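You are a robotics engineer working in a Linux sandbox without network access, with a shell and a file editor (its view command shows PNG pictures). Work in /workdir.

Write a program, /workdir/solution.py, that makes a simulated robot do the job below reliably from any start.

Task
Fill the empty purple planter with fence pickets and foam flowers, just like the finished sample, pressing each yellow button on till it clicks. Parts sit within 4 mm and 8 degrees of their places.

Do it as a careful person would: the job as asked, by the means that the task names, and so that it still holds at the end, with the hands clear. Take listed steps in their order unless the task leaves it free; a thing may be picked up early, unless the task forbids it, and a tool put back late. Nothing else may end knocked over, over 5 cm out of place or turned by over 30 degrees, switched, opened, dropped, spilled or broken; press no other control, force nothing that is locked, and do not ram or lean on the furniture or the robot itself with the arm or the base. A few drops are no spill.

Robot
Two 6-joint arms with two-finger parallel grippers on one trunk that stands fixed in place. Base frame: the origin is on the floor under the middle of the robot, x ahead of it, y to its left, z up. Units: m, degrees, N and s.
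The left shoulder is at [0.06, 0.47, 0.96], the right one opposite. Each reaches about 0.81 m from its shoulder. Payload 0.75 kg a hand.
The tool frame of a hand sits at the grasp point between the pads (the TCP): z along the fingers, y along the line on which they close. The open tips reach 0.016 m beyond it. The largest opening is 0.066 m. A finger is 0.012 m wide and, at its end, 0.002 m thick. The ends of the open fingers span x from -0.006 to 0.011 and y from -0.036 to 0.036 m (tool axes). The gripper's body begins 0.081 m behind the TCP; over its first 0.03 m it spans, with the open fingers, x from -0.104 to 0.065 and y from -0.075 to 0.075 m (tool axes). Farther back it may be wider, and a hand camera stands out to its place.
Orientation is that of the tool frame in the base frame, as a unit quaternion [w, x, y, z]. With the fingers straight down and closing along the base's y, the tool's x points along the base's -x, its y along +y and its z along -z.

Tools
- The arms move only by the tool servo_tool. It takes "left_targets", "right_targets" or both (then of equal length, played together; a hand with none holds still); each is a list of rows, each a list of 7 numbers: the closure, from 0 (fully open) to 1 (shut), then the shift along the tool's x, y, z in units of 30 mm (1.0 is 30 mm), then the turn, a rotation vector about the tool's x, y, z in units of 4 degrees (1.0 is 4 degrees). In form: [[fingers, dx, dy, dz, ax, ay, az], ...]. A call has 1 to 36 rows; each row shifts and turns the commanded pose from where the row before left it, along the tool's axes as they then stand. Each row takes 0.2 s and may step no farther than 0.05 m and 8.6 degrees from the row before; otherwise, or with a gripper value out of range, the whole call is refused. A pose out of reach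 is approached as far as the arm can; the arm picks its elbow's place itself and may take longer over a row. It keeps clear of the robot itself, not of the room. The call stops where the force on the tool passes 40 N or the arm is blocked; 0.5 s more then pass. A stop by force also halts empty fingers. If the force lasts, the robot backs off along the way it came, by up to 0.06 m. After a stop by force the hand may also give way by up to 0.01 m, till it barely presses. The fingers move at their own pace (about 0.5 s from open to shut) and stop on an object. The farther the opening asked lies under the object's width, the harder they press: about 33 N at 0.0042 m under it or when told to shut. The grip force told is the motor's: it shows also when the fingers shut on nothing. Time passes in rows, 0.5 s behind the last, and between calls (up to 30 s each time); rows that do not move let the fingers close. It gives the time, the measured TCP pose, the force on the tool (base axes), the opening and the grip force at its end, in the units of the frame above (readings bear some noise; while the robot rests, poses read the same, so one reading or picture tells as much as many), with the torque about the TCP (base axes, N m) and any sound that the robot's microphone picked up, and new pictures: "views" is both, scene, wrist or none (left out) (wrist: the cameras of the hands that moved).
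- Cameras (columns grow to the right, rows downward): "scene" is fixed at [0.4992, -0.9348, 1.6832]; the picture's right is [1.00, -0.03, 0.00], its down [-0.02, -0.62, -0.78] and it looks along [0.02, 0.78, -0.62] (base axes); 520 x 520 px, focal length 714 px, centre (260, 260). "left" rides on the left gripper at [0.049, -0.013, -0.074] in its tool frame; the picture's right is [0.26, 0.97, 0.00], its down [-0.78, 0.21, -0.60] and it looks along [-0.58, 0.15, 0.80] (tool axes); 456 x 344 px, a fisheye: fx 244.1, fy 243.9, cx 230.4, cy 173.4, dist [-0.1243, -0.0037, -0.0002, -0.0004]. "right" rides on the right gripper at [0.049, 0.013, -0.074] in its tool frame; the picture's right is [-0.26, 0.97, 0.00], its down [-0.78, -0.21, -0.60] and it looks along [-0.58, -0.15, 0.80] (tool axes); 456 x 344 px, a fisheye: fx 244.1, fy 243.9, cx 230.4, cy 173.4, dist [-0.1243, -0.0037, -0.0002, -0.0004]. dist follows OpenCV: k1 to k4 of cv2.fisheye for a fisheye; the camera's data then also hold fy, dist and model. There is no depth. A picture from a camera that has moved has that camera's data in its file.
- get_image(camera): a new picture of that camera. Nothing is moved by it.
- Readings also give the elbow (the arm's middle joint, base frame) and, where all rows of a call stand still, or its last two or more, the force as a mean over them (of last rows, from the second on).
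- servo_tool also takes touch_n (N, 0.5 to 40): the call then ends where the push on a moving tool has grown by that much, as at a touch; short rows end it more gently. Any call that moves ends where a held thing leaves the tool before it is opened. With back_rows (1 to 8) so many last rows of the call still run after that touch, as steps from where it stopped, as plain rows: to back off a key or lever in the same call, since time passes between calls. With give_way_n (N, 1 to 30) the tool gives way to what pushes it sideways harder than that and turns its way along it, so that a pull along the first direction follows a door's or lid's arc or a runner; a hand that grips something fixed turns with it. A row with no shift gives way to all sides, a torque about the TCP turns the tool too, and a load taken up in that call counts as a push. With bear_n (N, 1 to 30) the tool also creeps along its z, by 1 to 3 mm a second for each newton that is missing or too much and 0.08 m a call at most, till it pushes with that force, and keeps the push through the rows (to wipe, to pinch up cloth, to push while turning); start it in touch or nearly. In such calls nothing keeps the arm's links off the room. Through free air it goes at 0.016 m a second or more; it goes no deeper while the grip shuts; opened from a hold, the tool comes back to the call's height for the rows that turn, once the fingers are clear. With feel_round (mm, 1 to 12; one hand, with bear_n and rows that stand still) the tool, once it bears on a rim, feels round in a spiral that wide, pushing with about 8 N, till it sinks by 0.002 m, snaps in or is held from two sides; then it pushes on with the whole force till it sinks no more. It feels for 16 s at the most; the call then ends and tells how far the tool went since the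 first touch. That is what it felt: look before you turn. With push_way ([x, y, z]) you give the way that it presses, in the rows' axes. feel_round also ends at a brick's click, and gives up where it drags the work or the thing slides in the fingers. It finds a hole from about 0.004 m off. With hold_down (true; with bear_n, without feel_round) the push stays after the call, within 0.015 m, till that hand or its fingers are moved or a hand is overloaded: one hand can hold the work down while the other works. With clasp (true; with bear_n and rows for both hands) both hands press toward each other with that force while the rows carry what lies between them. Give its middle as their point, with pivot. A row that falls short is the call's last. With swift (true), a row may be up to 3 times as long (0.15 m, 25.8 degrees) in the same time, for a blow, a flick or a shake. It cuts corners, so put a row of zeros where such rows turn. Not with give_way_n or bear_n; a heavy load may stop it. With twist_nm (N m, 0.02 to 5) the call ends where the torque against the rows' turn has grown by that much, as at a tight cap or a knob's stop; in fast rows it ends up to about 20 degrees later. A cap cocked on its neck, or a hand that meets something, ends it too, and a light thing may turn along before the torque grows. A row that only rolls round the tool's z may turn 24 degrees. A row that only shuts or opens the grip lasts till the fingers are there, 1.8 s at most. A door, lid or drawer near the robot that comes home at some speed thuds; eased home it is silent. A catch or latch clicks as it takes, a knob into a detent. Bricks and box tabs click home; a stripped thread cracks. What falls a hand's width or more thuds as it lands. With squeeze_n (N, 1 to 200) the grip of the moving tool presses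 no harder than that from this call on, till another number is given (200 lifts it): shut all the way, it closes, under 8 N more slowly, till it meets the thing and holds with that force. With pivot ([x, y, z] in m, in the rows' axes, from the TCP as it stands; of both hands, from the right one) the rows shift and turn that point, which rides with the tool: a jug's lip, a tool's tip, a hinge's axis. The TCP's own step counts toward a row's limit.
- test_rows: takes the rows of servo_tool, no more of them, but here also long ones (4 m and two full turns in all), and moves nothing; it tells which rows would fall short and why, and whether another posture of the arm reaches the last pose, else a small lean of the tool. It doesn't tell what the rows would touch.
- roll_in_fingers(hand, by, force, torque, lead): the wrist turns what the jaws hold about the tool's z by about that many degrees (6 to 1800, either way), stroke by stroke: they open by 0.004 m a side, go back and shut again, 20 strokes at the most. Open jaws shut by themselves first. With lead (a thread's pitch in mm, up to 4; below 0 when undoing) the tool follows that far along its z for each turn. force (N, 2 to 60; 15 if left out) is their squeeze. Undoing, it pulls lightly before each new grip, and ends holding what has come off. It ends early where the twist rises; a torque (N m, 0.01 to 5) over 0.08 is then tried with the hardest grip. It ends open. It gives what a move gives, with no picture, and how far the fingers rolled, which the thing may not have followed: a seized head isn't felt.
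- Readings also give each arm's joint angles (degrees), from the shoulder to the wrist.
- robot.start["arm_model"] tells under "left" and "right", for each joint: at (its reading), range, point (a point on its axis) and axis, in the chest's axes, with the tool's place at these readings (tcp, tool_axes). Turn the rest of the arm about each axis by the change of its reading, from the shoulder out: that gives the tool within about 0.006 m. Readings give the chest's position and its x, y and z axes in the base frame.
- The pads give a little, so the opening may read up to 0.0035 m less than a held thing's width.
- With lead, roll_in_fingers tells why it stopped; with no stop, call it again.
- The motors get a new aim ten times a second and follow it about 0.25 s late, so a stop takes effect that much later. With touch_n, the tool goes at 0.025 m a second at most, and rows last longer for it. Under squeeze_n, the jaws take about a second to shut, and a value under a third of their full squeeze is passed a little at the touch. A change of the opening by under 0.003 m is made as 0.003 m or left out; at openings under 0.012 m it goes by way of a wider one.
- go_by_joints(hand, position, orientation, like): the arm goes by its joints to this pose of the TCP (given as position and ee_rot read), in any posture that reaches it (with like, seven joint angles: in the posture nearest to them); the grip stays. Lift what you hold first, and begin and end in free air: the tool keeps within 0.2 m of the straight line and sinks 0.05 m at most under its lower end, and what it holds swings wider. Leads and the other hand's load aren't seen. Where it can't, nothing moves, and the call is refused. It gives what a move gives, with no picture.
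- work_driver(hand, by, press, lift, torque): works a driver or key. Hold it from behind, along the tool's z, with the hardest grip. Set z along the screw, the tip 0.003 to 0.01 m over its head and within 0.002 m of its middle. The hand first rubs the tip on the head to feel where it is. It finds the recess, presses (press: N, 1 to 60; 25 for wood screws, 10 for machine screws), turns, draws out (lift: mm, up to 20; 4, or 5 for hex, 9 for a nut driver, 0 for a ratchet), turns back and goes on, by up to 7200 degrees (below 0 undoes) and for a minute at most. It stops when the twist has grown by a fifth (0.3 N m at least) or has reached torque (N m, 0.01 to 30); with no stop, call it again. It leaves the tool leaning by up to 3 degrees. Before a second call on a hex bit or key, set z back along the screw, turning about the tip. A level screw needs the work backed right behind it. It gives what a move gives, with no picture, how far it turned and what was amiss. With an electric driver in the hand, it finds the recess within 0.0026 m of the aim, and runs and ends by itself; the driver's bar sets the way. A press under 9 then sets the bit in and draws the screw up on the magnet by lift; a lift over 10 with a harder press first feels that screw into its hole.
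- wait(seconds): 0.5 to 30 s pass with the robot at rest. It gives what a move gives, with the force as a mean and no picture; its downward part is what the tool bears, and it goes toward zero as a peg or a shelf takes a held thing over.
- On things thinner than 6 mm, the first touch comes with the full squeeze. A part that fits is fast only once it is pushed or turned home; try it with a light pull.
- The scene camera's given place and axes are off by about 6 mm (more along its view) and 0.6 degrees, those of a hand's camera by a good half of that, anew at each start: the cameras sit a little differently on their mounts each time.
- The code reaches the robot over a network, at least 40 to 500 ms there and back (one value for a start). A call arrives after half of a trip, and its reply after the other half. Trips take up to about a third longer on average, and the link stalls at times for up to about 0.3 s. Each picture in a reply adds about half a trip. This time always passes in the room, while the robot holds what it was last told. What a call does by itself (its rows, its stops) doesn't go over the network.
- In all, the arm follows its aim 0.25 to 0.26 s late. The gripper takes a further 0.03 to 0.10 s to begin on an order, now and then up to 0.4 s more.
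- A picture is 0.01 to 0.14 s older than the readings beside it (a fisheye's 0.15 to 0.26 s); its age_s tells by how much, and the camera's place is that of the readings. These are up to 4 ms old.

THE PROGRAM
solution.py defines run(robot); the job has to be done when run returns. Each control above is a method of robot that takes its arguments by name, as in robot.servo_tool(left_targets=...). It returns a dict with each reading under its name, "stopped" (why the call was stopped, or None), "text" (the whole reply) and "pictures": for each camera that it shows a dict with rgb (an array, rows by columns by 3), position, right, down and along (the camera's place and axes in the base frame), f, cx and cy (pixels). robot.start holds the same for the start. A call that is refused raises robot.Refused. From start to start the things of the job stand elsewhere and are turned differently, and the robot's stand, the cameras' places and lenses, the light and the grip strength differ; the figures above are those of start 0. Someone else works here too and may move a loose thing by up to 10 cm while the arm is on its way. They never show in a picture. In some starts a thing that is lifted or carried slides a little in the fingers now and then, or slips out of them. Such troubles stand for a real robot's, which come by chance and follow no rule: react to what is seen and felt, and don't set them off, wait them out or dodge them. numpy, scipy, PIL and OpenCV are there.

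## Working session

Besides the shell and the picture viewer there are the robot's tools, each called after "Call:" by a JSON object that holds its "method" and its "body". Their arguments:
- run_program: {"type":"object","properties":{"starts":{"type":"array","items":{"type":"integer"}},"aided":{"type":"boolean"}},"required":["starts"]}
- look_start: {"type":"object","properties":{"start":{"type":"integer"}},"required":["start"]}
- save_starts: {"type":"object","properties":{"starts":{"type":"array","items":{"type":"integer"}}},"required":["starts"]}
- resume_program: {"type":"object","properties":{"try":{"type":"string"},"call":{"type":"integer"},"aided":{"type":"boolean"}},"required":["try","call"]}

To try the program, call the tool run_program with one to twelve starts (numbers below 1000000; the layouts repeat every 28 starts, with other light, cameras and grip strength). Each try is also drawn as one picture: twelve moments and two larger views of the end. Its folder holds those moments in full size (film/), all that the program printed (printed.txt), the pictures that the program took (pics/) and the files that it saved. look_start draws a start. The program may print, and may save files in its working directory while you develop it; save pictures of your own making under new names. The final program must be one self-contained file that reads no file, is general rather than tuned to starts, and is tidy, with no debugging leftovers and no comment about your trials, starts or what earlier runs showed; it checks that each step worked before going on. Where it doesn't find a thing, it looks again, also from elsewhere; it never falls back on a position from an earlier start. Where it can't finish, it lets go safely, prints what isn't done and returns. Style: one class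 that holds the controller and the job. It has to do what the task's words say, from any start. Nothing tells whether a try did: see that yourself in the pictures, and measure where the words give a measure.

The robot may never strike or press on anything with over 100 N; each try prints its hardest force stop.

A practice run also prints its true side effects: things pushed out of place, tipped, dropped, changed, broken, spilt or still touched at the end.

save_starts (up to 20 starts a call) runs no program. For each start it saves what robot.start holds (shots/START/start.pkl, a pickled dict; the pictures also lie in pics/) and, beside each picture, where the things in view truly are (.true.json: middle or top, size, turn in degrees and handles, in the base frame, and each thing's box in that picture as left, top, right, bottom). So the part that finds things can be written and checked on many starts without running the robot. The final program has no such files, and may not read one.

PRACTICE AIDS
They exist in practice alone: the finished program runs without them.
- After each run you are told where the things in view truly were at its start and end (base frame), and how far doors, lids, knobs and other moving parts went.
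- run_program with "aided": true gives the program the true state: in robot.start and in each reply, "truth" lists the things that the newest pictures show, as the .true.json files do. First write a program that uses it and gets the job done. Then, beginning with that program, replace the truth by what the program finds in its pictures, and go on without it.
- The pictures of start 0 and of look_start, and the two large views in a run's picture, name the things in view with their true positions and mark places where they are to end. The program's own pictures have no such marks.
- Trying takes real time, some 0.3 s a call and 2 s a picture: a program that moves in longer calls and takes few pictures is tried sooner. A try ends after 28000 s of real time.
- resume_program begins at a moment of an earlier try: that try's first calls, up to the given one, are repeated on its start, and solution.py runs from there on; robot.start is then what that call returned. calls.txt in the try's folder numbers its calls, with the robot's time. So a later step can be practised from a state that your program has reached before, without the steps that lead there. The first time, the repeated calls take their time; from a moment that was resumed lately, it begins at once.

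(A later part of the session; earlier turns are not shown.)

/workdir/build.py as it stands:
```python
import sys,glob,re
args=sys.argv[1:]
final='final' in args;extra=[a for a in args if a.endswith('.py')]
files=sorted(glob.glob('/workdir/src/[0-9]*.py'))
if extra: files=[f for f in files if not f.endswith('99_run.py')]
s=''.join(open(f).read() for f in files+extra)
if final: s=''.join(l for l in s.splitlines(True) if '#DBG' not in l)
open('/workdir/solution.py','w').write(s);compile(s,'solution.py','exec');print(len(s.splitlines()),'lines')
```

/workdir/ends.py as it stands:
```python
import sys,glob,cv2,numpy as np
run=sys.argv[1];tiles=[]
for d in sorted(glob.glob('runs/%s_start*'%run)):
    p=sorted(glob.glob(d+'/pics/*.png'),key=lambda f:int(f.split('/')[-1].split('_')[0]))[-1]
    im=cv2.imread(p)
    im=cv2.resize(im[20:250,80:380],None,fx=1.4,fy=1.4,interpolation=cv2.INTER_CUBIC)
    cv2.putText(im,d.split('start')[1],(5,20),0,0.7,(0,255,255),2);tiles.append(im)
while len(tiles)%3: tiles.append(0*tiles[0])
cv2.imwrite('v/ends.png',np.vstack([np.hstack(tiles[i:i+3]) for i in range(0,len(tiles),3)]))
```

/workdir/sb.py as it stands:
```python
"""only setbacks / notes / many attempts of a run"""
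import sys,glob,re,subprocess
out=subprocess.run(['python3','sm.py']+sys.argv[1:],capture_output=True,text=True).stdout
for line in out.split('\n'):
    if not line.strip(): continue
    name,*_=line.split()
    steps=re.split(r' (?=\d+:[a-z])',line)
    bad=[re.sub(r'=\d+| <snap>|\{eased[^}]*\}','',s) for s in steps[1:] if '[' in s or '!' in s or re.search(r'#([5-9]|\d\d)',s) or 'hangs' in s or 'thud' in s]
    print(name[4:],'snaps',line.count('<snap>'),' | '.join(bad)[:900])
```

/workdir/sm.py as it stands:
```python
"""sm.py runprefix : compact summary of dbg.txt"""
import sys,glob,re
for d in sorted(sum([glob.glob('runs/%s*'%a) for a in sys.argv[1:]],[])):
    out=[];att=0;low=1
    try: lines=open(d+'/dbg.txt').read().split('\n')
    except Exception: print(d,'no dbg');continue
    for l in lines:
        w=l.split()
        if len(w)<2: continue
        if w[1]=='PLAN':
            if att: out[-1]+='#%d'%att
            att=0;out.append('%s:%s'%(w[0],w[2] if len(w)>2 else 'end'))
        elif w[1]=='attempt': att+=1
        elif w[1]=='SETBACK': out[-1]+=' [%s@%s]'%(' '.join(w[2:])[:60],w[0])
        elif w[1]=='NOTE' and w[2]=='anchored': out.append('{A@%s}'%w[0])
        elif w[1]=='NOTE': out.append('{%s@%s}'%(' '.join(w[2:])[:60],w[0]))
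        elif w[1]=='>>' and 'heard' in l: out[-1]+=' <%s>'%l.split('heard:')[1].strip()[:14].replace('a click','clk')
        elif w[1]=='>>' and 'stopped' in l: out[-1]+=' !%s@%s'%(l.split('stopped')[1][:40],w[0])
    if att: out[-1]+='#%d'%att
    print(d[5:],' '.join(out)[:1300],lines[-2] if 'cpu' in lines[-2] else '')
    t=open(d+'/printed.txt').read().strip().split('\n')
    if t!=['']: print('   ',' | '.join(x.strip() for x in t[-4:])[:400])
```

```bash
cd /workdir; python3 sb.py 054 | cut -c1-500; python3 dv.py 054; grep -h -A7 "NOTE rock" runs/054_start333/dbg.txt | cut -c1-110 | head -30; cp -r src src_054; python3 build.py final; python3 lint.py | grep -v nodoc; awk 'length>120' solution.py | wc -l; grep -n -i -E "DBG|pickle|open\(|truth|traceback|\.say|self\.log" solution.py | head; wc -l solution.py; cp solution.py final_055.py
```

```text
start333 snaps 3 1077:end {straighten -55 [ 3.9 -1.21 0. ] left 1 1.0 0.96@1094}
start334 snaps 3 
2 tries; pct 50/90/100
[[1.  1.5 0.8 2.2]
 [1.  2.2 1.  2.5]
 [1.  2.4 1.1 2.6]]
over 4: [0 0 0 0] over 3: [0 0 0 0]
936 NOTE rock 6
940    probe [ 0.29  0.19 -2.55] off 0.66 step 2.0 force 1.6 [-3.3  3.7 -2.6]
941    probe [ 0.36 -0.29 -3.51] off 1.11 step 2.0 force 2.8 [ 9.5 -7.1  4.2]
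942    probe [-0.18  0.14 -5.93] off 0.92 step 2.9 force 0.6 [ 9.  -9.1  5. ]
942    >> heard: snap
942    probe [ 0.99 -0.12 -5.65] off 1.98 step 3.0 force 4.5 [11.2 -7.6 10.5]
944   track 634 left planter True 0.99 228 1.68 [0.42 0.3  0.79 0.14 0.02 0.07]
944   track 634 left sample True 1.0 54 0.23 [-0.17  0.01  0.2  -0.08  0.06  0.04]
--
994 NOTE rock -6
998    probe [-0.03  0.64 -4.76] off 0.42 step 2.0 force 0.8 [  9.9 -12.6  -2.5]
999    probe [ 0.22  0.45 -5.6 ] off 0.73 step 2.0 force 2.0 [  9.1 -12.7   0.1]
1000    probe [-0.31 -0.64 -7.47] off 1.47 step 3.4 force 1.6 [  7.3 -10.2   3.8]
1001    probe [ 0.61 -1.36 -8.4 ] off 2.62 step 3.4 force 4.1 [ 6.6 -9.8  8. ]
1002    probe [ 0.78 -0.66 -8.45] off 2.20 step 3.4 force 7.5 [ 7.1 -9.8 11. ]
1003    probe [ 0.62 -0.38 -8.65] off 1.91 step 3.4 force 10.8 [ 7.2 -9.4 13.2]
1004    probe [ 1.71 -0.5  -8.54] off 2.85 step 3.4 force 14.5 [ 5.5 -8.5 16.3]
1004 NOTE rock 12
1007    probe [ 1.44  0.15 -5.28] off 1.96 step 2.0 force 1.2 [-1.6  3.6 -1.7]
1008    probe [-0.68 -0.98 -5.84] off 1.56 step 3.0 force 3.7 [ 10.8 -11.2   3.4]
1009    >> heard: snap
1009    probe [ 0.15  0.72 -7.55] off 0.88 step 3.4 force 1.7 [ 10.1 -10.    6.7]
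1010   track 685 left planter True 0.98 170 0.51 [ 0.28  0.36  0.2   0.   -0.19 -0.05]
1010   track 685 left sample None 1.0 17  [0. 0. 0. 0. 0. 0.]
1010   locate 685 button held 0.29/28/0.1 *0.56/27/0.0 0.56/27/0.0 [-0.07 -0.4  -0.51  0.    0.   -0.  ]
--
1063 NOTE rock 6
1067    probe [ 0.44 -0.01 -7.63] off 1.67 step 3.0 force 0.5 [-12.3 -18.1   3.2]
1068    >> heard: snap
1068    probe [ 2.01  0.95 -9.44] off 3.79 step 3.0 force 0.8 [ 9.2 14.7  7.7]
2351 lines
unused global run
unused method __init__
{'MOUNT', 'PLAY', 'PLACE', 'PLAY_SPREAD', 'OFFSETS'}
0
2351 solution.py
```

Call:
{"method": "run_program", "body": {"starts": [1028,1029,1030,1031,1032,1033,1034,1035,1036,1037,1038,1039]}}

```text
start 1028: the program ran to its end; ended at 1202 s after 792 calls; force stops 0; side effects: none; picture: runs/055_start1028/film.png
truly, at the start (base frame, m): doll planter middle [0.467, 0.081, 0.778], turned 88.0 degrees; short fence picket middle [0.483, -0.154, 0.816], turned -89.0 degrees; tall fence picket middle [0.483, -0.199, 0.828], turned -89.0 degrees; tall fence picket middle [0.481, -0.064, 0.828], turned -89.0 degrees; short fence picket middle [0.482, -0.109, 0.816], turned -89.0 degrees; medium flower stem middle [0.444, -0.132, 0.81], turned -89.0 degrees; foam blossom middle [0.339, -0.137, 0.764], turned -60.0 degrees; tall flower stem middle [0.445, -0.187, 0.823], turned -89.0 degrees; foam blossom middle [0.357, 0.278, 0.764], turned -154.0 degrees; short flower stem middle [0.443, -0.077, 0.799], turned -89.0 degrees; foam blossom middle [0.346, 0.165, 0.764], turned -108.0 degrees; flower button middle [0.303, -0.023, 0.766], turned 79.0 degrees; flower button middle [0.362, -0.06, 0.766], turned -39.0 degrees; flower button middle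 [0.273, 0.154, 0.766], turned 28.0 degrees; glue dish middle [0.57, 0.105, 0.771], turned -90.0 degrees; punch lever middle [0.617, 0.235, 0.847], turned to -0.0 degrees (shut 0.0, open 20.0)
truly, at the end (base frame, m): doll planter middle [0.467, 0.081, 0.778], turned 88.0 degrees; short fence picket middle [0.44, 0.015, 0.822], turned -92.0 degrees; tall fence picket middle [0.441, 0.059, 0.834], turned -92.0 degrees; tall fence picket middle [0.446, 0.105, 0.834], turned -92.0 degrees; short fence picket middle [0.445, 0.15, 0.822], turned -92.0 degrees; medium flower stem middle [0.478, 0.026, 0.819], turned -47.0 degrees; foam blossom middle [0.478, 0.026, 0.856], turned 28.0 degrees; tall flower stem middle [0.48, 0.08, 0.832], turned -16.0 degrees; foam blossom middle [0.479, 0.08, 0.881], turned 149.0 degrees; short flower stem middle [0.481, 0.136, 0.808], turned -60.0 degrees; foam blossom middle [0.481, 0.136, 0.834], turned -33.0 degrees; flower button middle [0.481, 0.136, 0.844], turned 154.0 degrees; flower button middle [0.478, 0.026, 0.866], turned 5.0 degrees; flower button middle [0.48, 0.08, 0.891], turned 109.0 degrees; sample planter middle [0.424, 0.415, 0.829], turned -90.0 degrees; foam strip middle [0.583, 0.52, 0.761], turned -95.0 degrees
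truly, parts that move: punch lever turns from 0 (shut) to 20 (open) degrees: -0 at the start, -0 to -0 on the way, -0 at the end; glue gun trigger slides from 0 (shut) to 10 (open) mm: -0 at the start, -0 to -0 on the way, -0 at the end; punch ram slides from 0 (shut) to 22 (open) mm: 22 at the start, 22 to 22 on the way, 22 at the end; punch catch drawer slides from 0 (shut) to 62 (open) mm: 0 at the start, 0 to 0 on the way, 0 at the end; right desk drawer slides from 0 (shut) to 320 (open) mm: 0 at the start, 0 to 0 on the way, 0 at the end

start 1029: the program ran to its end; ended at 893 s after 702 calls; force stops 0; side effects: none; picture: runs/055_start1029/film.png
truly, at the start (base frame, m): doll planter middle [0.433, 0.089, 0.778], turned -87.0 degrees; short fence picket middle [0.466, -0.148, 0.816], turned -96.0 degrees; tall fence picket middle [0.46, -0.192, 0.828], turned -96.0 degrees; tall fence picket middle [0.474, -0.058, 0.828], turned -96.0 degrees; short fence picket middle [0.47, -0.103, 0.816], turned -96.0 degrees; medium flower stem middle [0.429, -0.121, 0.81], turned -96.0 degrees; foam blossom middle [0.294, -0.054, 0.764], turned 168.0 degrees; tall flower stem middle [0.424, -0.176, 0.823], turned -96.0 degrees; foam blossom middle [0.318, 0.331, 0.764], turned -165.0 degrees; short flower stem middle [0.435, -0.067, 0.799], turned -96.0 degrees; foam blossom middle [0.297, 0.242, 0.764], turned 45.0 degrees; flower button middle [0.361, -0.051, 0.766], turned 18.0 degrees; flower button middle [0.347, 0.161, 0.766], turned 148.0 degrees; flower button middle [0.346, -0.106, 0.766], turned 35.0 degrees; stick holder middle [0.451, -0.123, 0.771], turned -96.0 degrees; glue gun trigger middle [0.594, -0.063, 0.775],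 slid to -0.0 (shut 0.0, open 0.01)
truly, at the end (base frame, m): doll planter middle [0.433, 0.089, 0.778], turned -87.0 degrees; short fence picket middle [0.453, 0.158, 0.822], turned -87.0 degrees; tall fence picket middle [0.456, 0.068, 0.834], turned -87.0 degrees; tall fence picket middle [0.456, 0.113, 0.834], turned -87.0 degrees; short fence picket middle [0.46, 0.023, 0.822], turned -87.0 degrees; medium flower stem middle [0.418, 0.144, 0.819], turned -124.0 degrees; foam blossom middle [0.418, 0.144, 0.856], turned 153.0 degrees; tall flower stem middle [0.421, 0.089, 0.832], turned -26.0 degrees; foam blossom middle [0.421, 0.089, 0.881], turned -87.0 degrees; short flower stem middle [0.425, 0.034, 0.808], turned -104.0 degrees; foam blossom middle [0.424, 0.035, 0.834], turned -28.0 degrees; flower button middle [0.418, 0.144, 0.866], turned 34.0 degrees; flower button middle [0.424, 0.034, 0.844], turned 119.0 degrees; flower button middle [0.421, 0.089, 0.891], turned 75.0 degrees; sample planter middle [0.456, 0.316, 0.829], turned -95.0 degrees; foam strip middle [0.583, 0.52, 0.761], turned -95.0 degrees
truly, parts that move: glue gun trigger slides from 0 (shut) to 10 (open) mm: -0 at the start, -0 to -0 on the way, -0 at the end; punch lever turns from 0 (shut) to 20 (open) degrees: -0 at the start, -0 to -0 on the way, -0 at the end; punch ram slides from 0 (shut) to 22 (open) mm: 22 at the start, 22 to 22 on the way, 22 at the end; punch catch drawer slides from 0 (shut) to 62 (open) mm: 0 at the start, 0 to 0 on the way, 0 at the end

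start 1030: the program ran to its end; ended at 1237 s after 811 calls; force stops 0; side effects: none; picture: runs/055_start1030/film.png
truly, at the start (base frame, m): doll planter middle [0.457, 0.086, 0.778], turned -73.0 degrees; short fence picket middle [0.457, -0.145, 0.816], turned -91.0 degrees; tall fence picket middle [0.456, -0.19, 0.828], turned -91.0 degrees; tall fence picket middle [0.459, -0.055, 0.828], turned -91.0 degrees; short fence picket middle [0.459, -0.1, 0.816], turned -91.0 degrees; medium flower stem middle [0.419, -0.122, 0.81], turned -91.0 degrees; foam blossom middle [0.346, 0.106, 0.764], turned 109.0 degrees; tall flower stem middle [0.418, -0.177, 0.823], turned -91.0 degrees; foam blossom middle [0.259, 0.056, 0.764], turned 121.0 degrees; short flower stem middle [0.42, -0.067, 0.799], turned -91.0 degrees; foam blossom middle [0.304, 0.216, 0.764], turned 143.0 degrees; flower button middle [0.321, 0.045, 0.766], turned 120.0 degrees; flower button middle [0.287, -0.051, 0.766], turned -122.0 degrees; stick holder middle [0.441, -0.123, 0.771], turned -91.0 degrees; sample planter middle [0.363, 0.409, 0.829], turned -81.0 degrees; punch lever middle [0.617, 0.235, 0.847], turned to -0.0 degrees (shut 0.0, open 20.0)
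truly, at the end (base frame, m): doll planter middle [0.457, 0.086, 0.778], turned -73.0 degrees; short fence picket middle [0.459, 0.157, 0.822], turned -73.0 degrees; tall fence picket middle [0.488, 0.072, 0.834], turned -73.0 degrees; tall fence picket middle [0.471, 0.113, 0.834], turned -73.0 degrees; short fence picket middle [0.499, 0.028, 0.822], turned -73.0 degrees; foam blossom middle [0.43, 0.135, 0.856], turned 166.0 degrees; tall flower stem middle [0.445, 0.082, 0.832], turned -17.0 degrees; foam blossom middle [0.444, 0.082, 0.881], turned -73.0 degrees; foam blossom middle [0.461, 0.031, 0.834], turned -72.0 degrees; flower button middle [0.429, 0.135, 0.866], turned 166.0 degrees; flower button middle [0.445, 0.082, 0.891], turned -164.0 degrees; flower button middle [0.461, 0.03, 0.844], turned -117.0 degrees; sample planter middle [0.363, 0.409, 0.829], turned -81.0 degrees; foam strip middle [0.583, 0.52, 0.761], turned -95.0 degrees; foam strip middle [0.579, 0.465, 0.761], turned -91.0 degrees; foam strip middle [0.575, 0.41, 0.761], turned -87.0 degrees
truly, parts that move: punch lever turns from 0 (shut) to 20 (open) degrees: -0 at the start, -0 to -0 on the way, -0 at the end; glue gun trigger slides from 0 (shut) to 10 (open) mm: -0 at the start, -0 to -0 on the way, -0 at the end; punch ram slides from 0 (shut) to 22 (open) mm: 22 at the start, 22 to 22 on the way, 22 at the end; punch catch drawer slides from 0 (shut) to 62 (open) mm: 0 at the start, 0 to 0 on the way, 0 at the end; glue gun switch slides from 0 (shut) to 9 (open) mm: 0 at the start, 0 to 0 on the way, 0 at the end; right desk drawer slides from 0 (shut) to 320 (open) mm: 0 at the start, 0 to 0 on the way, 0 at the end

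start 1031: the program ran to its end; ended at 963 s after 668 calls; force stops 0; side effects: none; picture: runs/055_start1031/film.png
truly, at the start (base frame, m): doll planter middle [0.467, 0.147, 0.778], turned -78.0 degrees; short fence picket middle [0.374, -0.117, 0.816], turned -104.0 degrees; tall fence picket middle [0.362, -0.16, 0.828], turned -104.0 degrees; tall fence picket middle [0.394, -0.029, 0.828], turned -104.0 degrees; short fence picket middle [0.384, -0.073, 0.816], turned -104.0 degrees; medium flower stem middle [0.341, -0.086, 0.81], turned -104.0 degrees; foam blossom middle [0.243, 0.103, 0.764], turned 117.0 degrees; tall flower stem middle [0.328, -0.139, 0.823], turned -104.0 degrees; foam blossom middle [0.318, 0.3, 0.764], turned -50.0 degrees; short flower stem middle [0.354, -0.032, 0.799], turned -104.0 degrees; foam blossom middle [0.314, 0.186, 0.764], turned 110.0 degrees; flower button middle [0.328, 0.095, 0.766], turned 119.0 degrees; flower button middle [0.341, 0.051, 0.766], turned -138.0 degrees; flower button middle [0.447, -0.222, 0.766], turned 87.0 degrees; stick holder middle [0.362, -0.091, 0.771], turned -104.0 degrees; glue gun trigger middle [0.594, -0.063, 0.775], slid to -0.0 (shut 0.0, open 0.01)
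truly, at the end (base frame, m): doll planter middle [0.467, 0.147, 0.778], turned -78.0 degrees; short fence picket middle [0.503, 0.086, 0.822], turned 102.0 degrees; tall fence picket middle [0.487, 0.175, 0.834], turned -78.0 degrees; tall fence picket middle [0.493, 0.129, 0.834], turned -78.0 degrees; short fence picket middle [0.476, 0.218, 0.822], turned -77.0 degrees; medium flower stem middle [0.443, 0.198, 0.819], turned -77.0 degrees; foam blossom middle [0.443, 0.198, 0.856], turned -77.0 degrees; tall flower stem middle [0.456, 0.144, 0.832], turned 13.0 degrees; foam blossom middle [0.455, 0.144, 0.881], turned -18.0 degrees; short flower stem middle [0.466, 0.089, 0.809], turned -33.0 degrees; foam blossom middle [0.465, 0.089, 0.834], turned 101.0 degrees; flower button middle [0.456, 0.144, 0.891], turned 145.0 degrees; flower button middle [0.443, 0.198, 0.866], turned -110.0 degrees; flower button middle [0.465, 0.088, 0.844], turned -172.0 degrees; sample planter middle [0.431, 0.391, 0.829], turned -91.0 degrees; foam strip middle [0.583, 0.52, 0.761], turned -95.0 degrees
truly, parts that move: glue gun trigger slides from 0 (shut) to 10 (open) mm: -0 at the start, -0 to -0 on the way, -0 at the end; punch lever turns from 0 (shut) to 20 (open) degrees: -0 at the start, -0 to -0 on the way, -0 at the end; punch ram slides from 0 (shut) to 22 (open) mm: 22 at the start, 22 to 22 on the way, 22 at the end; punch catch drawer slides from 0 (shut) to 62 (open) mm: 0 at the start, 0 to 0 on the way, 0 at the end

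start 1032: the program ran to its end; ended at 1124 s after 725 calls; force stops 0; side effects: none; picture: runs/055_start1032/film.png
truly, at the start (base frame, m): doll planter middle [0.478, 0.124, 0.778], turned -94.0 degrees; short fence picket middle [0.47, -0.136, 0.816], turned -94.0 degrees; tall fence picket middle [0.467, -0.181, 0.828], turned -94.0 degrees; tall fence picket middle [0.476, -0.046, 0.828], turned -94.0 degrees; short fence picket middle [0.473, -0.091, 0.816], turned -94.0 degrees; medium flower stem middle [0.433, -0.111, 0.81], turned -94.0 degrees; foam blossom middle [0.358, -0.102, 0.764], turned -54.0 degrees; tall flower stem middle [0.43, -0.166, 0.823], turned -94.0 degrees; foam blossom middle [0.338, 0.107, 0.764], turned 1.0 degrees; short flower stem middle [0.437, -0.056, 0.799], turned -94.0 degrees; foam blossom middle [0.282, 0.235, 0.764], turned 20.0 degrees; flower button middle [0.373, 0.187, 0.766], turned 77.0 degrees; flower button middle [0.273, 0.053, 0.766], turned 140.0 degrees; flower button middle [0.398, 0.089, 0.766], turned 18.0 degrees; stick holder middle [0.455, -0.113, 0.771], turned -94.0 degrees; glue gun trigger middle [0.594, -0.063, 0.775], slid to -0.0 (shut 0.0, open 0.01)
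truly, at the end (base frame, m): doll planter middle [0.478, 0.124, 0.778], turned -94.0 degrees; short fence picket middle [0.506, 0.19, 0.822], turned -94.0 degrees; tall fence picket middle [0.5, 0.1, 0.834], turned -94.0 degrees; tall fence picket middle [0.503, 0.145, 0.834], turned -94.0 degrees; short fence picket middle [0.497, 0.055, 0.822], turned -94.0 degrees; medium flower stem middle [0.469, 0.18, 0.819], turned -20.0 degrees; foam blossom middle [0.47, 0.18, 0.856], turned 27.0 degrees; tall flower stem middle [0.465, 0.124, 0.832], turned -5.0 degrees; foam blossom middle [0.465, 0.124, 0.881], turned 26.0 degrees; foam blossom middle [0.462, 0.07, 0.834], turned 147.0 degrees; flower button middle [0.469, 0.18, 0.866], turned 117.0 degrees; flower button middle [0.465, 0.124, 0.891], turned 107.0 degrees; flower button middle [0.462, 0.07, 0.844], turned 58.0 degrees; sample planter middle [0.375, 0.388, 0.829], turned -63.0 degrees; foam strip middle [0.583, 0.52, 0.761], turned -95.0 degrees; foam strip middle [0.579, 0.465, 0.761], turned -91.0 degrees
truly, parts that move: glue gun trigger slides from 0 (shut) to 10 (open) mm: -0 at the start, -0 to -0 on the way, -0 at the end; punch lever turns from 0 (shut) to 20 (open) degrees: -0 at the start, -0 to -0 on the way, -0 at the end; punch ram slides from 0 (shut) to 22 (open) mm: 22 at the start, 22 to 22 on the way, 22 at the end; punch catch drawer slides from 0 (shut) to 62 (open) mm: 0 at the start, 0 to 0 on the way, 0 at the end; right desk drawer slides from 0 (shut) to 320 (open) mm: 0 at the start, 0 to 0 on the way, 0 at the end

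start 1033: the program ran to its end; ended at 1191 s after 748 calls; force stops 0; side effects: none; picture: runs/055_start1033/film.png
truly, at the start (base frame, m): doll planter middle [0.48, 0.113, 0.778], turned -88.0 degrees; short fence picket middle [0.419, -0.121, 0.816], turned -84.0 degrees; tall fence picket middle [0.423, -0.166, 0.828], turned -84.0 degrees; tall fence picket middle [0.41, -0.031, 0.828], turned -84.0 degrees; short fence picket middle [0.415, -0.076, 0.816], turned -84.0 degrees; medium flower stem middle [0.378, -0.102, 0.81], turned -84.0 degrees; foam blossom middle [0.37, 0.112, 0.764], turned -2.0 degrees; tall flower stem middle [0.384, -0.157, 0.823], turned -84.0 degrees; foam blossom middle [0.395, 0.204, 0.764], turned 72.0 degrees; short flower stem middle [0.373, -0.048, 0.799], turned -84.0 degrees; foam blossom middle [0.319, 0.299, 0.764], turned 58.0 degrees; flower button middle [0.309, -0.138, 0.766], turned 115.0 degrees; flower button middle [0.265, -0.083, 0.766], turned -33.0 degrees; flower button middle [0.483, -0.206, 0.766], turned -47.0 degrees; stick holder middle [0.4, -0.1, 0.771], turned -84.0 degrees; sample planter middle [0.442, 0.342, 0.829], turned -88.0 degrees
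truly, at the end (base frame, m): doll planter middle [0.48, 0.113, 0.778], turned -88.0 degrees; short fence picket middle [0.507, 0.046, 0.822], turned -89.0 degrees; tall fence picket middle [0.502, 0.136, 0.835], turned -88.0 degrees; tall fence picket middle [0.505, 0.091, 0.834], turned -87.0 degrees; short fence picket middle [0.503, 0.181, 0.822], turned -88.0 degrees; medium flower stem middle [0.466, 0.167, 0.819], turned -53.0 degrees; foam blossom middle [0.467, 0.167, 0.856], turned 31.0 degrees; tall flower stem middle [0.468, 0.112, 0.832], turned -30.0 degrees; foam blossom middle [0.468, 0.112, 0.881], turned 92.0 degrees; short flower stem middle [0.471, 0.057, 0.808], turned -42.0 degrees; foam blossom middle [0.471, 0.057, 0.834], turned -148.0 degrees; flower button middle [0.468, 0.112, 0.891], turned -172.0 degrees; flower button middle [0.466, 0.167, 0.866], turned 43.0 degrees; flower button middle [0.471, 0.057, 0.844], turned 1.0 degrees; sample planter middle [0.442, 0.342, 0.829], turned -88.0 degrees; foam strip middle [0.583, 0.52, 0.761], turned -95.0 degrees
truly, parts that move: glue gun trigger slides from 0 (shut) to 10 (open) mm: -0 at the start, -0 to -0 on the way, -0 at the end; punch lever turns from 0 (shut) to 20 (open) degrees: -0 at the start, -0 to -0 on the way, -0 at the end; punch ram slides from 0 (shut) to 22 (open) mm: 22 at the start, 22 to 22 on the way, 22 at the end; punch catch drawer slides from 0 (shut) to 62 (open) mm: 0 at the start, 0 to 0 on the way, 0 at the end; right desk drawer slides from 0 (shut) to 320 (open) mm: 0 at the start, 0 to 0 on the way, 0 at the end
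Setback: the button is not where it should be.

start 1034: the program ran to its end; ended at 928 s after 722 calls; force stops 0; side effects: none; picture: runs/055_start1034/film.png
truly, at the start (base frame, m): doll planter middle [0.482, 0.004, 0.778], turned -91.0 degrees; short fence picket middle [0.486, -0.253, 0.816], turned -90.0 degrees; tall fence picket middle [0.485, -0.298, 0.828], turned -90.0 degrees; tall fence picket middle [0.485, -0.163, 0.828], turned -90.0 degrees; short fence picket middle [0.486, -0.208, 0.816], turned -90.0 degrees; medium flower stem middle [0.447, -0.231, 0.81], turned -90.0 degrees; foam blossom middle [0.397, -0.082, 0.764], turned -179.0 degrees; tall flower stem middle [0.447, -0.286, 0.823], turned -90.0 degrees; foam blossom middle [0.379, 0.067, 0.764], turned -36.0 degrees; short flower stem middle [0.447, -0.176, 0.799], turned -90.0 degrees; foam blossom middle [0.286, 0.027, 0.764], turned 2.0 degrees; flower button middle [0.364, -0.025, 0.766], turned 113.0 degrees; flower button middle [0.438, 0.138, 0.766], turned 6.0 degrees; flower button middle [0.309, -0.07, 0.766], turned 81.0 degrees; stick holder middle [0.469, -0.231, 0.771], turned -90.0 degrees; glue gun trigger middle [0.594, -0.163, 0.775], slid to -0.0 (shut 0.0, open 0.01)
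truly, at the end (base frame, m): doll planter middle [0.481, 0.005, 0.778], turned -91.0 degrees; short fence picket middle [0.503, -0.062, 0.822], turned -91.0 degrees; tall fence picket middle [0.504, -0.018, 0.834], turned -92.0 degrees; tall fence picket middle [0.505, 0.028, 0.834], turned -91.0 degrees; short fence picket middle [0.505, 0.073, 0.822], turned -91.0 degrees; medium flower stem middle [0.47, 0.06, 0.819], turned -16.0 degrees; foam blossom middle [0.471, 0.06, 0.856], turned -150.0 degrees; tall flower stem middle [0.469, 0.006, 0.832], turned -103.0 degrees; foam blossom middle [0.469, 0.006, 0.881], turned -31.0 degrees; short flower stem middle [0.468, -0.05, 0.808], turned -106.0 degrees; foam blossom middle [0.467, -0.05, 0.834], turned -91.0 degrees; flower button middle [0.47, 0.06, 0.866], turned 156.0 degrees; flower button middle [0.469, 0.006, 0.891], turned -39.0 degrees; flower button middle [0.468, -0.05, 0.844], turned 35.0 degrees; sample planter middle [0.436, 0.318, 0.829], turned -68.0 degrees; foam strip middle [0.583, 0.42, 0.761], turned -95.0 degrees
truly, parts that move: glue gun trigger slides from 0 (shut) to 10 (open) mm: -0 at the start, -0 to -0 on the way, -0 at the end; punch lever turns from 0 (shut) to 20 (open) degrees: -0 at the start, -0 to -0 on the way, -0 at the end; punch ram slides from 0 (shut) to 22 (open) mm: 22 at the start, 22 to 22 on the way, 22 at the end; punch catch drawer slides from 0 (shut) to 62 (open) mm: 0 at the start, 0 to 0 on the way, 0 at the end; right desk drawer slides from 0 (shut) to 320 (open) mm: 0 at the start, 0 to 0 on the way, 0 at the end

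start 1035: the program ran to its end; ended at 1192 s after 737 calls; force stops 0; side effects: none; picture: runs/055_start1035/film.png
truly, at the start (base frame, m): doll planter middle [0.42, 0.049, 0.778], turned -94.0 degrees; short fence picket middle [0.444, -0.181, 0.816], turned -94.0 degrees; tall fence picket middle [0.44, -0.226, 0.828], turned -94.0 degrees; tall fence picket middle [0.449, -0.091, 0.828], turned -94.0 degrees; short fence picket middle [0.447, -0.136, 0.816], turned -94.0 degrees; medium flower stem middle [0.406, -0.156, 0.81], turned -94.0 degrees; foam blossom middle [0.304, -0.072, 0.764], turned -3.0 degrees; tall flower stem middle [0.403, -0.211, 0.823], turned -94.0 degrees; foam blossom middle [0.276, 0.087, 0.764], turned 159.0 degrees; short flower stem middle [0.41, -0.101, 0.799], turned -94.0 degrees; foam blossom middle [0.32, -0.004, 0.764], turned -8.0 degrees; flower button middle [0.345, -0.231, 0.766], turned -38.0 degrees; flower button middle [0.346, 0.103, 0.766], turned -9.0 degrees; flower button middle [0.505, 0.074, 0.766], turned 145.0 degrees; stick holder middle [0.428, -0.157, 0.771], turned -94.0 degrees; sample planter middle [0.386, 0.323, 0.829], turned -110.0 degrees
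truly, at the end (base frame, m): doll planter middle [0.42, 0.049, 0.778], turned -94.0 degrees; short fence picket middle [0.44, -0.02, 0.822], turned -94.0 degrees; tall fence picket middle [0.441, 0.025, 0.834], turned 86.0 degrees; tall fence picket middle [0.446, 0.07, 0.834], turned -94.0 degrees; short fence picket middle [0.451, 0.114, 0.822], turned -94.0 degrees; foam blossom middle [0.412, 0.104, 0.856], turned 86.0 degrees; tall flower stem middle [0.408, 0.049, 0.832], turned -110.0 degrees; foam blossom middle [0.407, 0.049, 0.881], turned 145.0 degrees; short flower stem middle [0.404, -0.006, 0.808], turned -123.0 degrees; foam blossom middle [0.403, -0.006, 0.834], turned -34.0 degrees; flower button middle [0.404, -0.006, 0.844], turned 3.0 degrees; flower button middle [0.412, 0.104, 0.866], turned -58.0 degrees; flower button middle [0.408, 0.049, 0.891], turned -114.0 degrees; sample planter middle [0.386, 0.323, 0.829], turned -110.0 degrees; foam strip middle [0.583, 0.47, 0.761], turned -95.0 degrees; foam strip middle [0.579, 0.415, 0.761], turned -91.0 degrees
truly, parts that move: glue gun trigger slides from 0 (shut) to 10 (open) mm: -0 at the start, -0 to -0 on the way, -0 at the end; punch lever turns from 0 (shut) to 20 (open) degrees: -0 at the start, -0 to -0 on the way, -0 at the end; punch ram slides from 0 (shut) to 22 (open) mm: 22 at the start, 22 to 22 on the way, 22 at the end; punch catch drawer slides from 0 (shut) to 62 (open) mm: 0 at the start, 0 to 0 on the way, 0 at the end; right desk drawer slides from 0 (shut) to 320 (open) mm: 0 at the start, 0 to 0 on the way, 0 at the end

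start 1036: the program ran to its end; ended at 1023 s after 830 calls; force stops 0; side effects: none; picture: runs/055_start1036/film.png
truly, at the start (base frame, m): doll planter middle [0.496, 0.136, 0.778], turned -87.0 degrees; short fence picket middle [0.519, -0.11, 0.816], turned -82.0 degrees; tall fence picket middle [0.524, -0.155, 0.828], turned -82.0 degrees; tall fence picket middle [0.506, -0.021, 0.828], turned -82.0 degrees; short fence picket middle [0.513, -0.066, 0.816], turned -82.0 degrees; medium flower stem middle [0.477, -0.094, 0.81], turned -82.0 degrees; foam blossom middle [0.326, -0.126, 0.764], turned 18.0 degrees; tall flower stem middle [0.485, -0.148, 0.823], turned -82.0 degrees; foam blossom middle [0.345, 0.111, 0.764], turned -89.0 degrees; short flower stem middle [0.47, -0.039, 0.799], turned -82.0 degrees; foam blossom middle [0.344, 0.332, 0.764], turned 165.0 degrees; flower button middle [0.323, -0.018, 0.766], turned 89.0 degrees; flower button middle [0.424, 0.098, 0.766], turned -158.0 degrees; flower button middle [0.395, 0.05, 0.766], turned 89.0 degrees; sample planter middle [0.472, 0.38, 0.829], turned -120.0 degrees; stick holder middle [0.499, -0.09, 0.771], turned -82.0 degrees
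truly, at the end (base frame, m): doll planter middle [0.495, 0.136, 0.778], turned -86.0 degrees; short fence picket middle [0.523, 0.071, 0.822], turned -86.0 degrees; tall fence picket middle [0.521, 0.116, 0.834], turned -86.0 degrees; tall fence picket middle [0.517, 0.16, 0.834], turned -86.0 degrees; short fence picket middle [0.514, 0.206, 0.822], turned -86.0 degrees; foam blossom middle [0.48, 0.19, 0.856], turned 95.0 degrees; tall flower stem middle [0.483, 0.135, 0.832], turned -25.0 degrees; foam blossom middle [0.483, 0.135, 0.881], turned -25.0 degrees; short flower stem middle [0.488, 0.08, 0.808], turned -55.0 degrees; foam blossom middle [0.487, 0.08, 0.834], turned 95.0 degrees; flower button middle [0.479, 0.19, 0.866], turned 138.0 degrees; flower button middle [0.483, 0.135, 0.891], turned -168.0 degrees; flower button middle [0.488, 0.08, 0.844], turned 139.0 degrees; sample planter middle [0.472, 0.38, 0.829], turned -120.0 degrees; foam strip middle [0.629, 0.515, 0.761], turned -91.0 degrees; foam strip middle [0.633, 0.57, 0.761], turned -95.0 degrees
truly, parts that move: glue gun trigger slides from 0 (shut) to 10 (open) mm: -0 at the start, -0 to -0 on the way, -0 at the end; punch lever turns from 0 (shut) to 20 (open) degrees: -0 at the start, -0 to -0 on the way, -0 at the end; punch ram slides from 0 (shut) to 22 (open) mm: 22 at the start, 22 to 22 on the way, 22 at the end; punch catch drawer slides from 0 (shut) to 62 (open) mm: 0 at the start, 0 to 0 on the way, 0 at the end; right desk drawer slides from 0 (shut) to 320 (open) mm: 0 at the start, 0 to 0 on the way, 0 at the end

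start 1037: the program ran to its end; ended at 939 s after 568 calls; force stops 0; side effects: none; picture: runs/055_start1037/film.png
truly, at the start (base frame, m): doll planter middle [0.332, 0.041, 0.778], turned 171.0 degrees; short fence picket middle [0.467, -0.158, 0.816], turned -90.0 degrees; tall fence picket middle [0.466, -0.203, 0.828], turned -90.0 degrees; tall fence picket middle [0.466, -0.068, 0.828], turned -90.0 degrees; short fence picket middle [0.467, -0.113, 0.816], turned -90.0 degrees; medium flower stem middle [0.428, -0.135, 0.81], turned -90.0 degrees; foam blossom middle [0.347, -0.149, 0.764], turned 78.0 degrees; tall flower stem middle [0.428, -0.19, 0.823], turned -90.0 degrees; foam blossom middle [0.433, 0.164, 0.764], turned 105.0 degrees; short flower stem middle [0.428, -0.08, 0.799], turned -90.0 degrees; foam blossom middle [0.349, 0.141, 0.764], turned 49.0 degrees; flower button middle [0.347, -0.048, 0.766], turned -169.0 degrees; flower button middle [0.288, 0.139, 0.766], turned 70.0 degrees; flower button middle [0.631, -0.185, 0.766], turned 120.0 degrees; glue dish middle [0.57, 0.105, 0.771], turned -90.0 degrees; sample planter middle [0.421, 0.357, 0.829], turned -90.0 degrees
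truly, at the end (base frame, m): doll planter middle [0.332, 0.041, 0.778], turned 171.0 degrees; short fence picket middle [0.261, 0.029, 0.822], turned -9.0 degrees; tall fence picket middle [0.35, 0.014, 0.834], turned -9.0 degrees; tall fence picket middle [0.306, 0.021, 0.834], turned -8.0 degrees; short fence picket middle [0.395, 0.007, 0.822], turned -9.0 degrees; foam blossom middle [0.388, 0.044, 0.856], turned 50.0 degrees; foam blossom middle [0.334, 0.054, 0.881], turned 170.0 degrees; short flower stem middle [0.279, 0.062, 0.808], turned 6.0 degrees; foam blossom middle [0.279, 0.063, 0.834], turned 51.0 degrees; flower button middle [0.388, 0.044, 0.866], turned 120.0 degrees; flower button middle [0.279, 0.062, 0.844], turned 122.0 degrees; flower button middle [0.334, 0.053, 0.891], turned 151.0 degrees; sample planter middle [0.421, 0.357, 0.829], turned -90.0 degrees; foam strip middle [0.583, 0.52, 0.761], turned -95.0 degrees; foam strip middle [0.579, 0.465, 0.761], turned -91.0 degrees; foam strip middle [0.575, 0.41, 0.761], turned -87.0 degrees
truly, parts that move: glue gun trigger slides from 0 (shut) to 10 (open) mm: -0 at the start, -0 to -0 on the way, -0 at the end; punch lever turns from 0 (shut) to 20 (open) degrees: -0 at the start, -0 to -0 on the way, -0 at the end; right desk drawer slides from 0 (shut) to 320 (open) mm: 0 at the start, 0 to 0 on the way, 0 at the end; punch catch drawer slides from 0 (shut) to 62 (open) mm: 0 at the start, 0 to 0 on the way, 0 at the end; glue gun switch slides from 0 (shut) to 9 (open) mm: 0 at the start, 0 to 0 on the way, 0 at the end

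start 1038: the program ran to its end; ended at 1881 s after 1201 calls; force stops 0; side effects: none; picture: runs/055_start1038/film.png
truly, at the start (base frame, m): doll planter middle [0.429, 0.113, 0.778], turned -96.0 degrees; short fence picket middle [0.457, -0.16, 0.816], turned -82.0 degrees; tall fence picket middle [0.463, -0.205, 0.828], turned -82.0 degrees; tall fence picket middle [0.445, -0.071, 0.828], turned -82.0 degrees; short fence picket middle [0.451, -0.115, 0.816], turned -82.0 degrees; medium flower stem middle [0.416, -0.143, 0.81], turned -82.0 degrees; foam blossom middle [0.306, -0.044, 0.764], turned 140.0 degrees; tall flower stem middle [0.423, -0.197, 0.823], turned -82.0 degrees; foam blossom middle [0.328, 0.056, 0.764], turned 37.0 degrees; short flower stem middle [0.409, -0.088, 0.799], turned -82.0 degrees; foam blossom middle [0.311, 0.218, 0.764], turned -103.0 degrees; flower button middle [0.509, 0.129, 0.766], turned 16.0 degrees; flower button middle [0.305, 0.114, 0.766], turned -161.0 degrees; flower button middle [0.265, 0.127, 0.766], turned 43.0 degrees; stick holder middle [0.438, -0.14, 0.771], turned -82.0 degrees; punch lever middle [0.617, 0.235, 0.847], turned to -0.0 degrees (shut 0.0, open 20.0)
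truly, at the end (base frame, m): doll planter middle [0.429, 0.113, 0.778], turned -96.0 degrees; short fence picket middle [0.461, 0.178, 0.822], turned -96.0 degrees; tall fence picket middle [0.453, 0.088, 0.834], turned -96.0 degrees; tall fence picket middle [0.453, 0.133, 0.834], turned -96.0 degrees; short fence picket middle [0.447, 0.043, 0.822], turned -96.0 degrees; medium flower stem middle [0.422, 0.168, 0.819], turned -81.0 degrees; foam blossom middle [0.422, 0.168, 0.856], turned 32.0 degrees; tall flower stem middle [0.417, 0.114, 0.832], turned 41.0 degrees; foam blossom middle [0.417, 0.113, 0.881], turned 86.0 degrees; foam blossom middle [0.411, 0.059, 0.834], turned 24.0 degrees; flower button middle [0.417, 0.114, 0.891], turned 72.0 degrees; flower button middle [0.422, 0.168, 0.866], turned -29.0 degrees; flower button middle [0.411, 0.059, 0.844], turned -143.0 degrees; sample planter middle [0.429, 0.408, 0.829], turned -106.0 degrees; foam strip middle [0.583, 0.52, 0.761], turned -95.0 degrees; foam strip middle [0.579, 0.465, 0.761], turned -91.0 degrees
truly, parts that move: punch lever turns from 0 (shut) to 20 (open) degrees: -0 at the start, -0 to -0 on the way, -0 at the end; glue gun trigger slides from 0 (shut) to 10 (open) mm: -0 at the start, -0 to -0 on the way, -0 at the end; punch ram slides from 0 (shut) to 22 (open) mm: 22 at the start, 22 to 22 on the way, 22 at the end; punch catch drawer slides from 0 (shut) to 62 (open) mm: 0 at the start, 0 to 0 on the way, 0 at the end
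Setback: the button doesn't go on.

start 1039: the program ran to its end; ended at 1139 s after 774 calls; force stops 0; side effects: none; picture: runs/055_start1039/film.png
truly, at the start (base frame, m): doll planter middle [0.452, 0.106, 0.778], turned -80.0 degrees; short fence picket middle [0.475, -0.171, 0.816], turned -89.0 degrees; tall fence picket middle [0.475, -0.216, 0.828], turned -89.0 degrees; tall fence picket middle [0.473, -0.081, 0.828], turned -89.0 degrees; short fence picket middle [0.475, -0.126, 0.816], turned -89.0 degrees; medium flower stem middle [0.436, -0.149, 0.81], turned -89.0 degrees; foam blossom middle [0.335, -0.12, 0.764], turned 158.0 degrees; tall flower stem middle [0.437, -0.204, 0.823], turned -89.0 degrees; foam blossom middle [0.284, 0.059, 0.764], turned -63.0 degrees; short flower stem middle [0.435, -0.094, 0.799], turned -89.0 degrees; foam blossom middle [0.319, 0.279, 0.764], turned 146.0 degrees; flower button middle [0.32, 0.133, 0.766], turned 55.0 degrees; flower button middle [0.368, 0.058, 0.766], turned 13.0 degrees; flower button middle [0.351, 0.173, 0.766], turned -59.0 degrees; stick holder middle [0.458, -0.148, 0.771], turned -89.0 degrees; glue gun trigger middle [0.594, -0.063, 0.775], slid to -0.0 (shut 0.0, open 0.01)
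truly, at the end (base frame, m): doll planter middle [0.451, 0.106, 0.778], turned -79.0 degrees; short fence picket middle [0.487, 0.044, 0.822], turned -79.0 degrees; tall fence picket middle [0.477, 0.087, 0.834], turned -79.0 degrees; tall fence picket middle [0.471, 0.132, 0.834], turned -79.0 degrees; short fence picket middle [0.462, 0.177, 0.822], turned -80.0 degrees; medium flower stem middle [0.429, 0.157, 0.819], turned -3.0 degrees; foam blossom middle [0.429, 0.157, 0.856], turned -139.0 degrees; tall flower stem middle [0.439, 0.104, 0.832], turned -18.0 degrees; foam blossom middle [0.439, 0.104, 0.881], turned -19.0 degrees; short flower stem middle [0.45, 0.049, 0.808], turned -51.0 degrees; foam blossom middle [0.449, 0.049, 0.834], turned 99.0 degrees; flower button middle [0.429, 0.157, 0.866], turned 67.0 degrees; flower button middle [0.45, 0.049, 0.844], turned 54.0 degrees; flower button middle [0.439, 0.104, 0.891], turned -139.0 degrees; sample planter middle [0.447, 0.338, 0.829], turned -83.0 degrees; foam strip middle [0.583, 0.52, 0.761], turned -95.0 degrees
truly, parts that move: glue gun trigger slides from 0 (shut) to 10 (open) mm: -0 at the start, -0 to -0 on the way, -0 at the end; punch lever turns from 0 (shut) to 20 (open) degrees: -0 at the start, -0 to -0 on the way, -0 at the end; punch catch drawer slides from 0 (shut) to 62 (open) mm: 0 at the start, 0 to 0 on the way, 0 at the end; punch ram slides from 0 (shut) to 22 (open) mm: 22 at the start, 22 to 22 on the way, 22 at the end; glue gun switch slides from 0 (shut) to 9 (open) mm: 0 at the start, 0 to 0 on the way, 0 at the end; right desk drawer slides from 0 (shut) to 320 (open) mm: 0 at the start, 0 to 0 on the way, 0 at the end
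```

```bash
cd /workdir; ls runs/055_start1033 | head; cat > chk55.py <<'EOF'
import numpy as np
# planter x,y,yaw ; pickets (x,y,z,yaw) ; blossoms (x,y,z) ; buttons (x,y,z)   [mm, as reported after the run]
D={
1028:((467,81,88),[(440,15,822,-92),(441,59,834,-92),(446,105,834,-92),(445,150,822,-92)],[(478,26,856),(479,80,881),(481,136,834)],[(481,136,844),(478,26,866),(480,80,891)]),
1029:((433,89,-87),[(453,158,822,-87),(456,68,834,-87),(456,113,834,-87),(460,23,822,-87)],[(418,144,856),(421,89,881),(424,35,834)],[(418,144,866),(424,34,844),(421,89,891)]),
1030:((457,86,-73),[(459,157,822,-73),(488,72,834,-73),(471,113,834,-73),(499,28,822,-73)],[(430,135,856),(444,82,881),(461,31,834)],[(429,135,866),(445,82,891),(461,30,844)]),
1031:((467,147,-78),[(503,86,822,102),(487,175,834,-78),(493,129,834,-78),(476,218,822,-77)],[(443,198,856),(455,144,881),(465,89,834)],[(456,144,891),(443,198,866),(465,88,844)]),
1032:((478,124,-94),[(506,190,822,-94),(500,100,834,-94),(503,145,834,-94),(497,55,822,-94)],[(470,180,856),(465,124,881),(462,70,834)],[(469,180,866),(465,124,891),(462,70,844)]),
1033:((480,113,-88),[(507,46,822,-89),(502,136,835,-88),(505,91,834,-87),(503,181,822,-88)],[(467,167,856),(468,112,881),(471,57,834)],[(468,112,891),(466,167,866),(471,57,844)]),
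1034:((481,5,-91),[(503,-62,822,-91),(504,-18,834,-92),(505,28,834,-91),(505,73,822,-91)],[(471,60,856),(469,6,881),(467,-50,834)],[(470,60,866),(469,6,891),(468,-50,844)]),
1035:((420,49,-94),[(440,-20,822,-94),(441,25,834,86),(446,70,834,-94),(451,114,822,-94)],[(412,104,856),(407,49,881),(403,-6,834)],[(404,-6,844),(412,104,866),(408,49,891)]),
1036:((495,136,-86),[(523,71,822,-86),(521,116,834,-86),(517,160,834,-86),(514,206,822,-86)],[(480,190,856),(483,135,881),(487,80,834)],[(479,190,866),(483,135,891),(488,80,844)]),
1037:((332,41,171),[(261,29,822,-9),(350,14,834,-9),(306,21,834,-8),(395,7,822,-9)],[(388,44,856),(334,54,881),(279,63,834)],[(388,44,866),(279,62,844),(334,53,891)]),
1038:((429,113,-96),[(461,178,822,-96),(453,88,834,-96),(453,133,834,-96),(447,43,822,-96)],[(422,168,856),(417,113,881),(411,59,834)],[(417,114,891),(422,168,866),(411,59,844)]),
1039:((451,106,-79),[(487,44,822,-79),(477,87,834,-79),(471,132,834,-79),(462,177,822,-80)],[(429,157,856),(439,104,881),(449,49,834)],[(429,157,866),(450,49,844),(439,104,891)]),
}
P=np.array([(-67.5,24,822),(-22.5,24,834),(22.5,24,834),(67.5,24,822)]);B=np.array([(-55,-12,856),(0,-12,881),(55,-12,834)])
for k,(pl,p,b,u) in D.items():
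    a=np.radians(pl[2]);R=np.array([[np.cos(a),-np.sin(a)],[np.sin(a),np.cos(a)]])
    def off(L,T):
        l=np.array([[*((np.array(q[:2])-pl[:2])@R),q[2]] for q in L]);d=np.linalg.norm(l[:,None]-T,axis=2)
        assert sorted(d.argmin(1))==list(range(len(T)));return d.min(1).max()
    print(k,'pickets %.1f blossoms %.1f buttons %.1f'%(off(p,P),off(b,B),off(u,B+(0,0,10))),'picket turn',max(abs((q[3]-pl[2]+90)%180-90) for q in p))
EOF
python3 chk55.py; cat runs/055_start*/printed.txt; python3 ends.py 055
```

```text
calls.txt
film
film.png
pics
printed.txt
solution.py
1028 pickets 2.3 blossoms 1.0 buttons 1.2 picket turn 0
1029 pickets 2.2 blossoms 1.6 buttons 0.7 picket turn 0
1030 pickets 2.8 blossoms 1.6 buttons 0.7 picket turn 0
1031 pickets 2.4 blossoms 2.4 buttons 3.2 picket turn 1
1032 pickets 0.7 blossoms 1.3 buttons 1.3 picket turn 0
1033 pickets 1.6 blossoms 1.2 buttons 1.2 picket turn 1
1034 pickets 1.5 blossoms 1.1 buttons 0.8 picket turn 1
1035 pickets 2.4 blossoms 1.5 buttons 1.0 picket turn 0
1036 pickets 1.0 blossoms 0.8 buttons 1.2 picket turn 0
1037 pickets 1.3 blossoms 1.6 buttons 0.8 picket turn 1
1038 pickets 2.5 blossoms 1.3 buttons 1.3 picket turn 0
1039 pickets 2.4 blossoms 1.0 buttons 0.8 picket turn 1
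Setback: the button is not where it should be.
Setback: the button doesn't go on.
```

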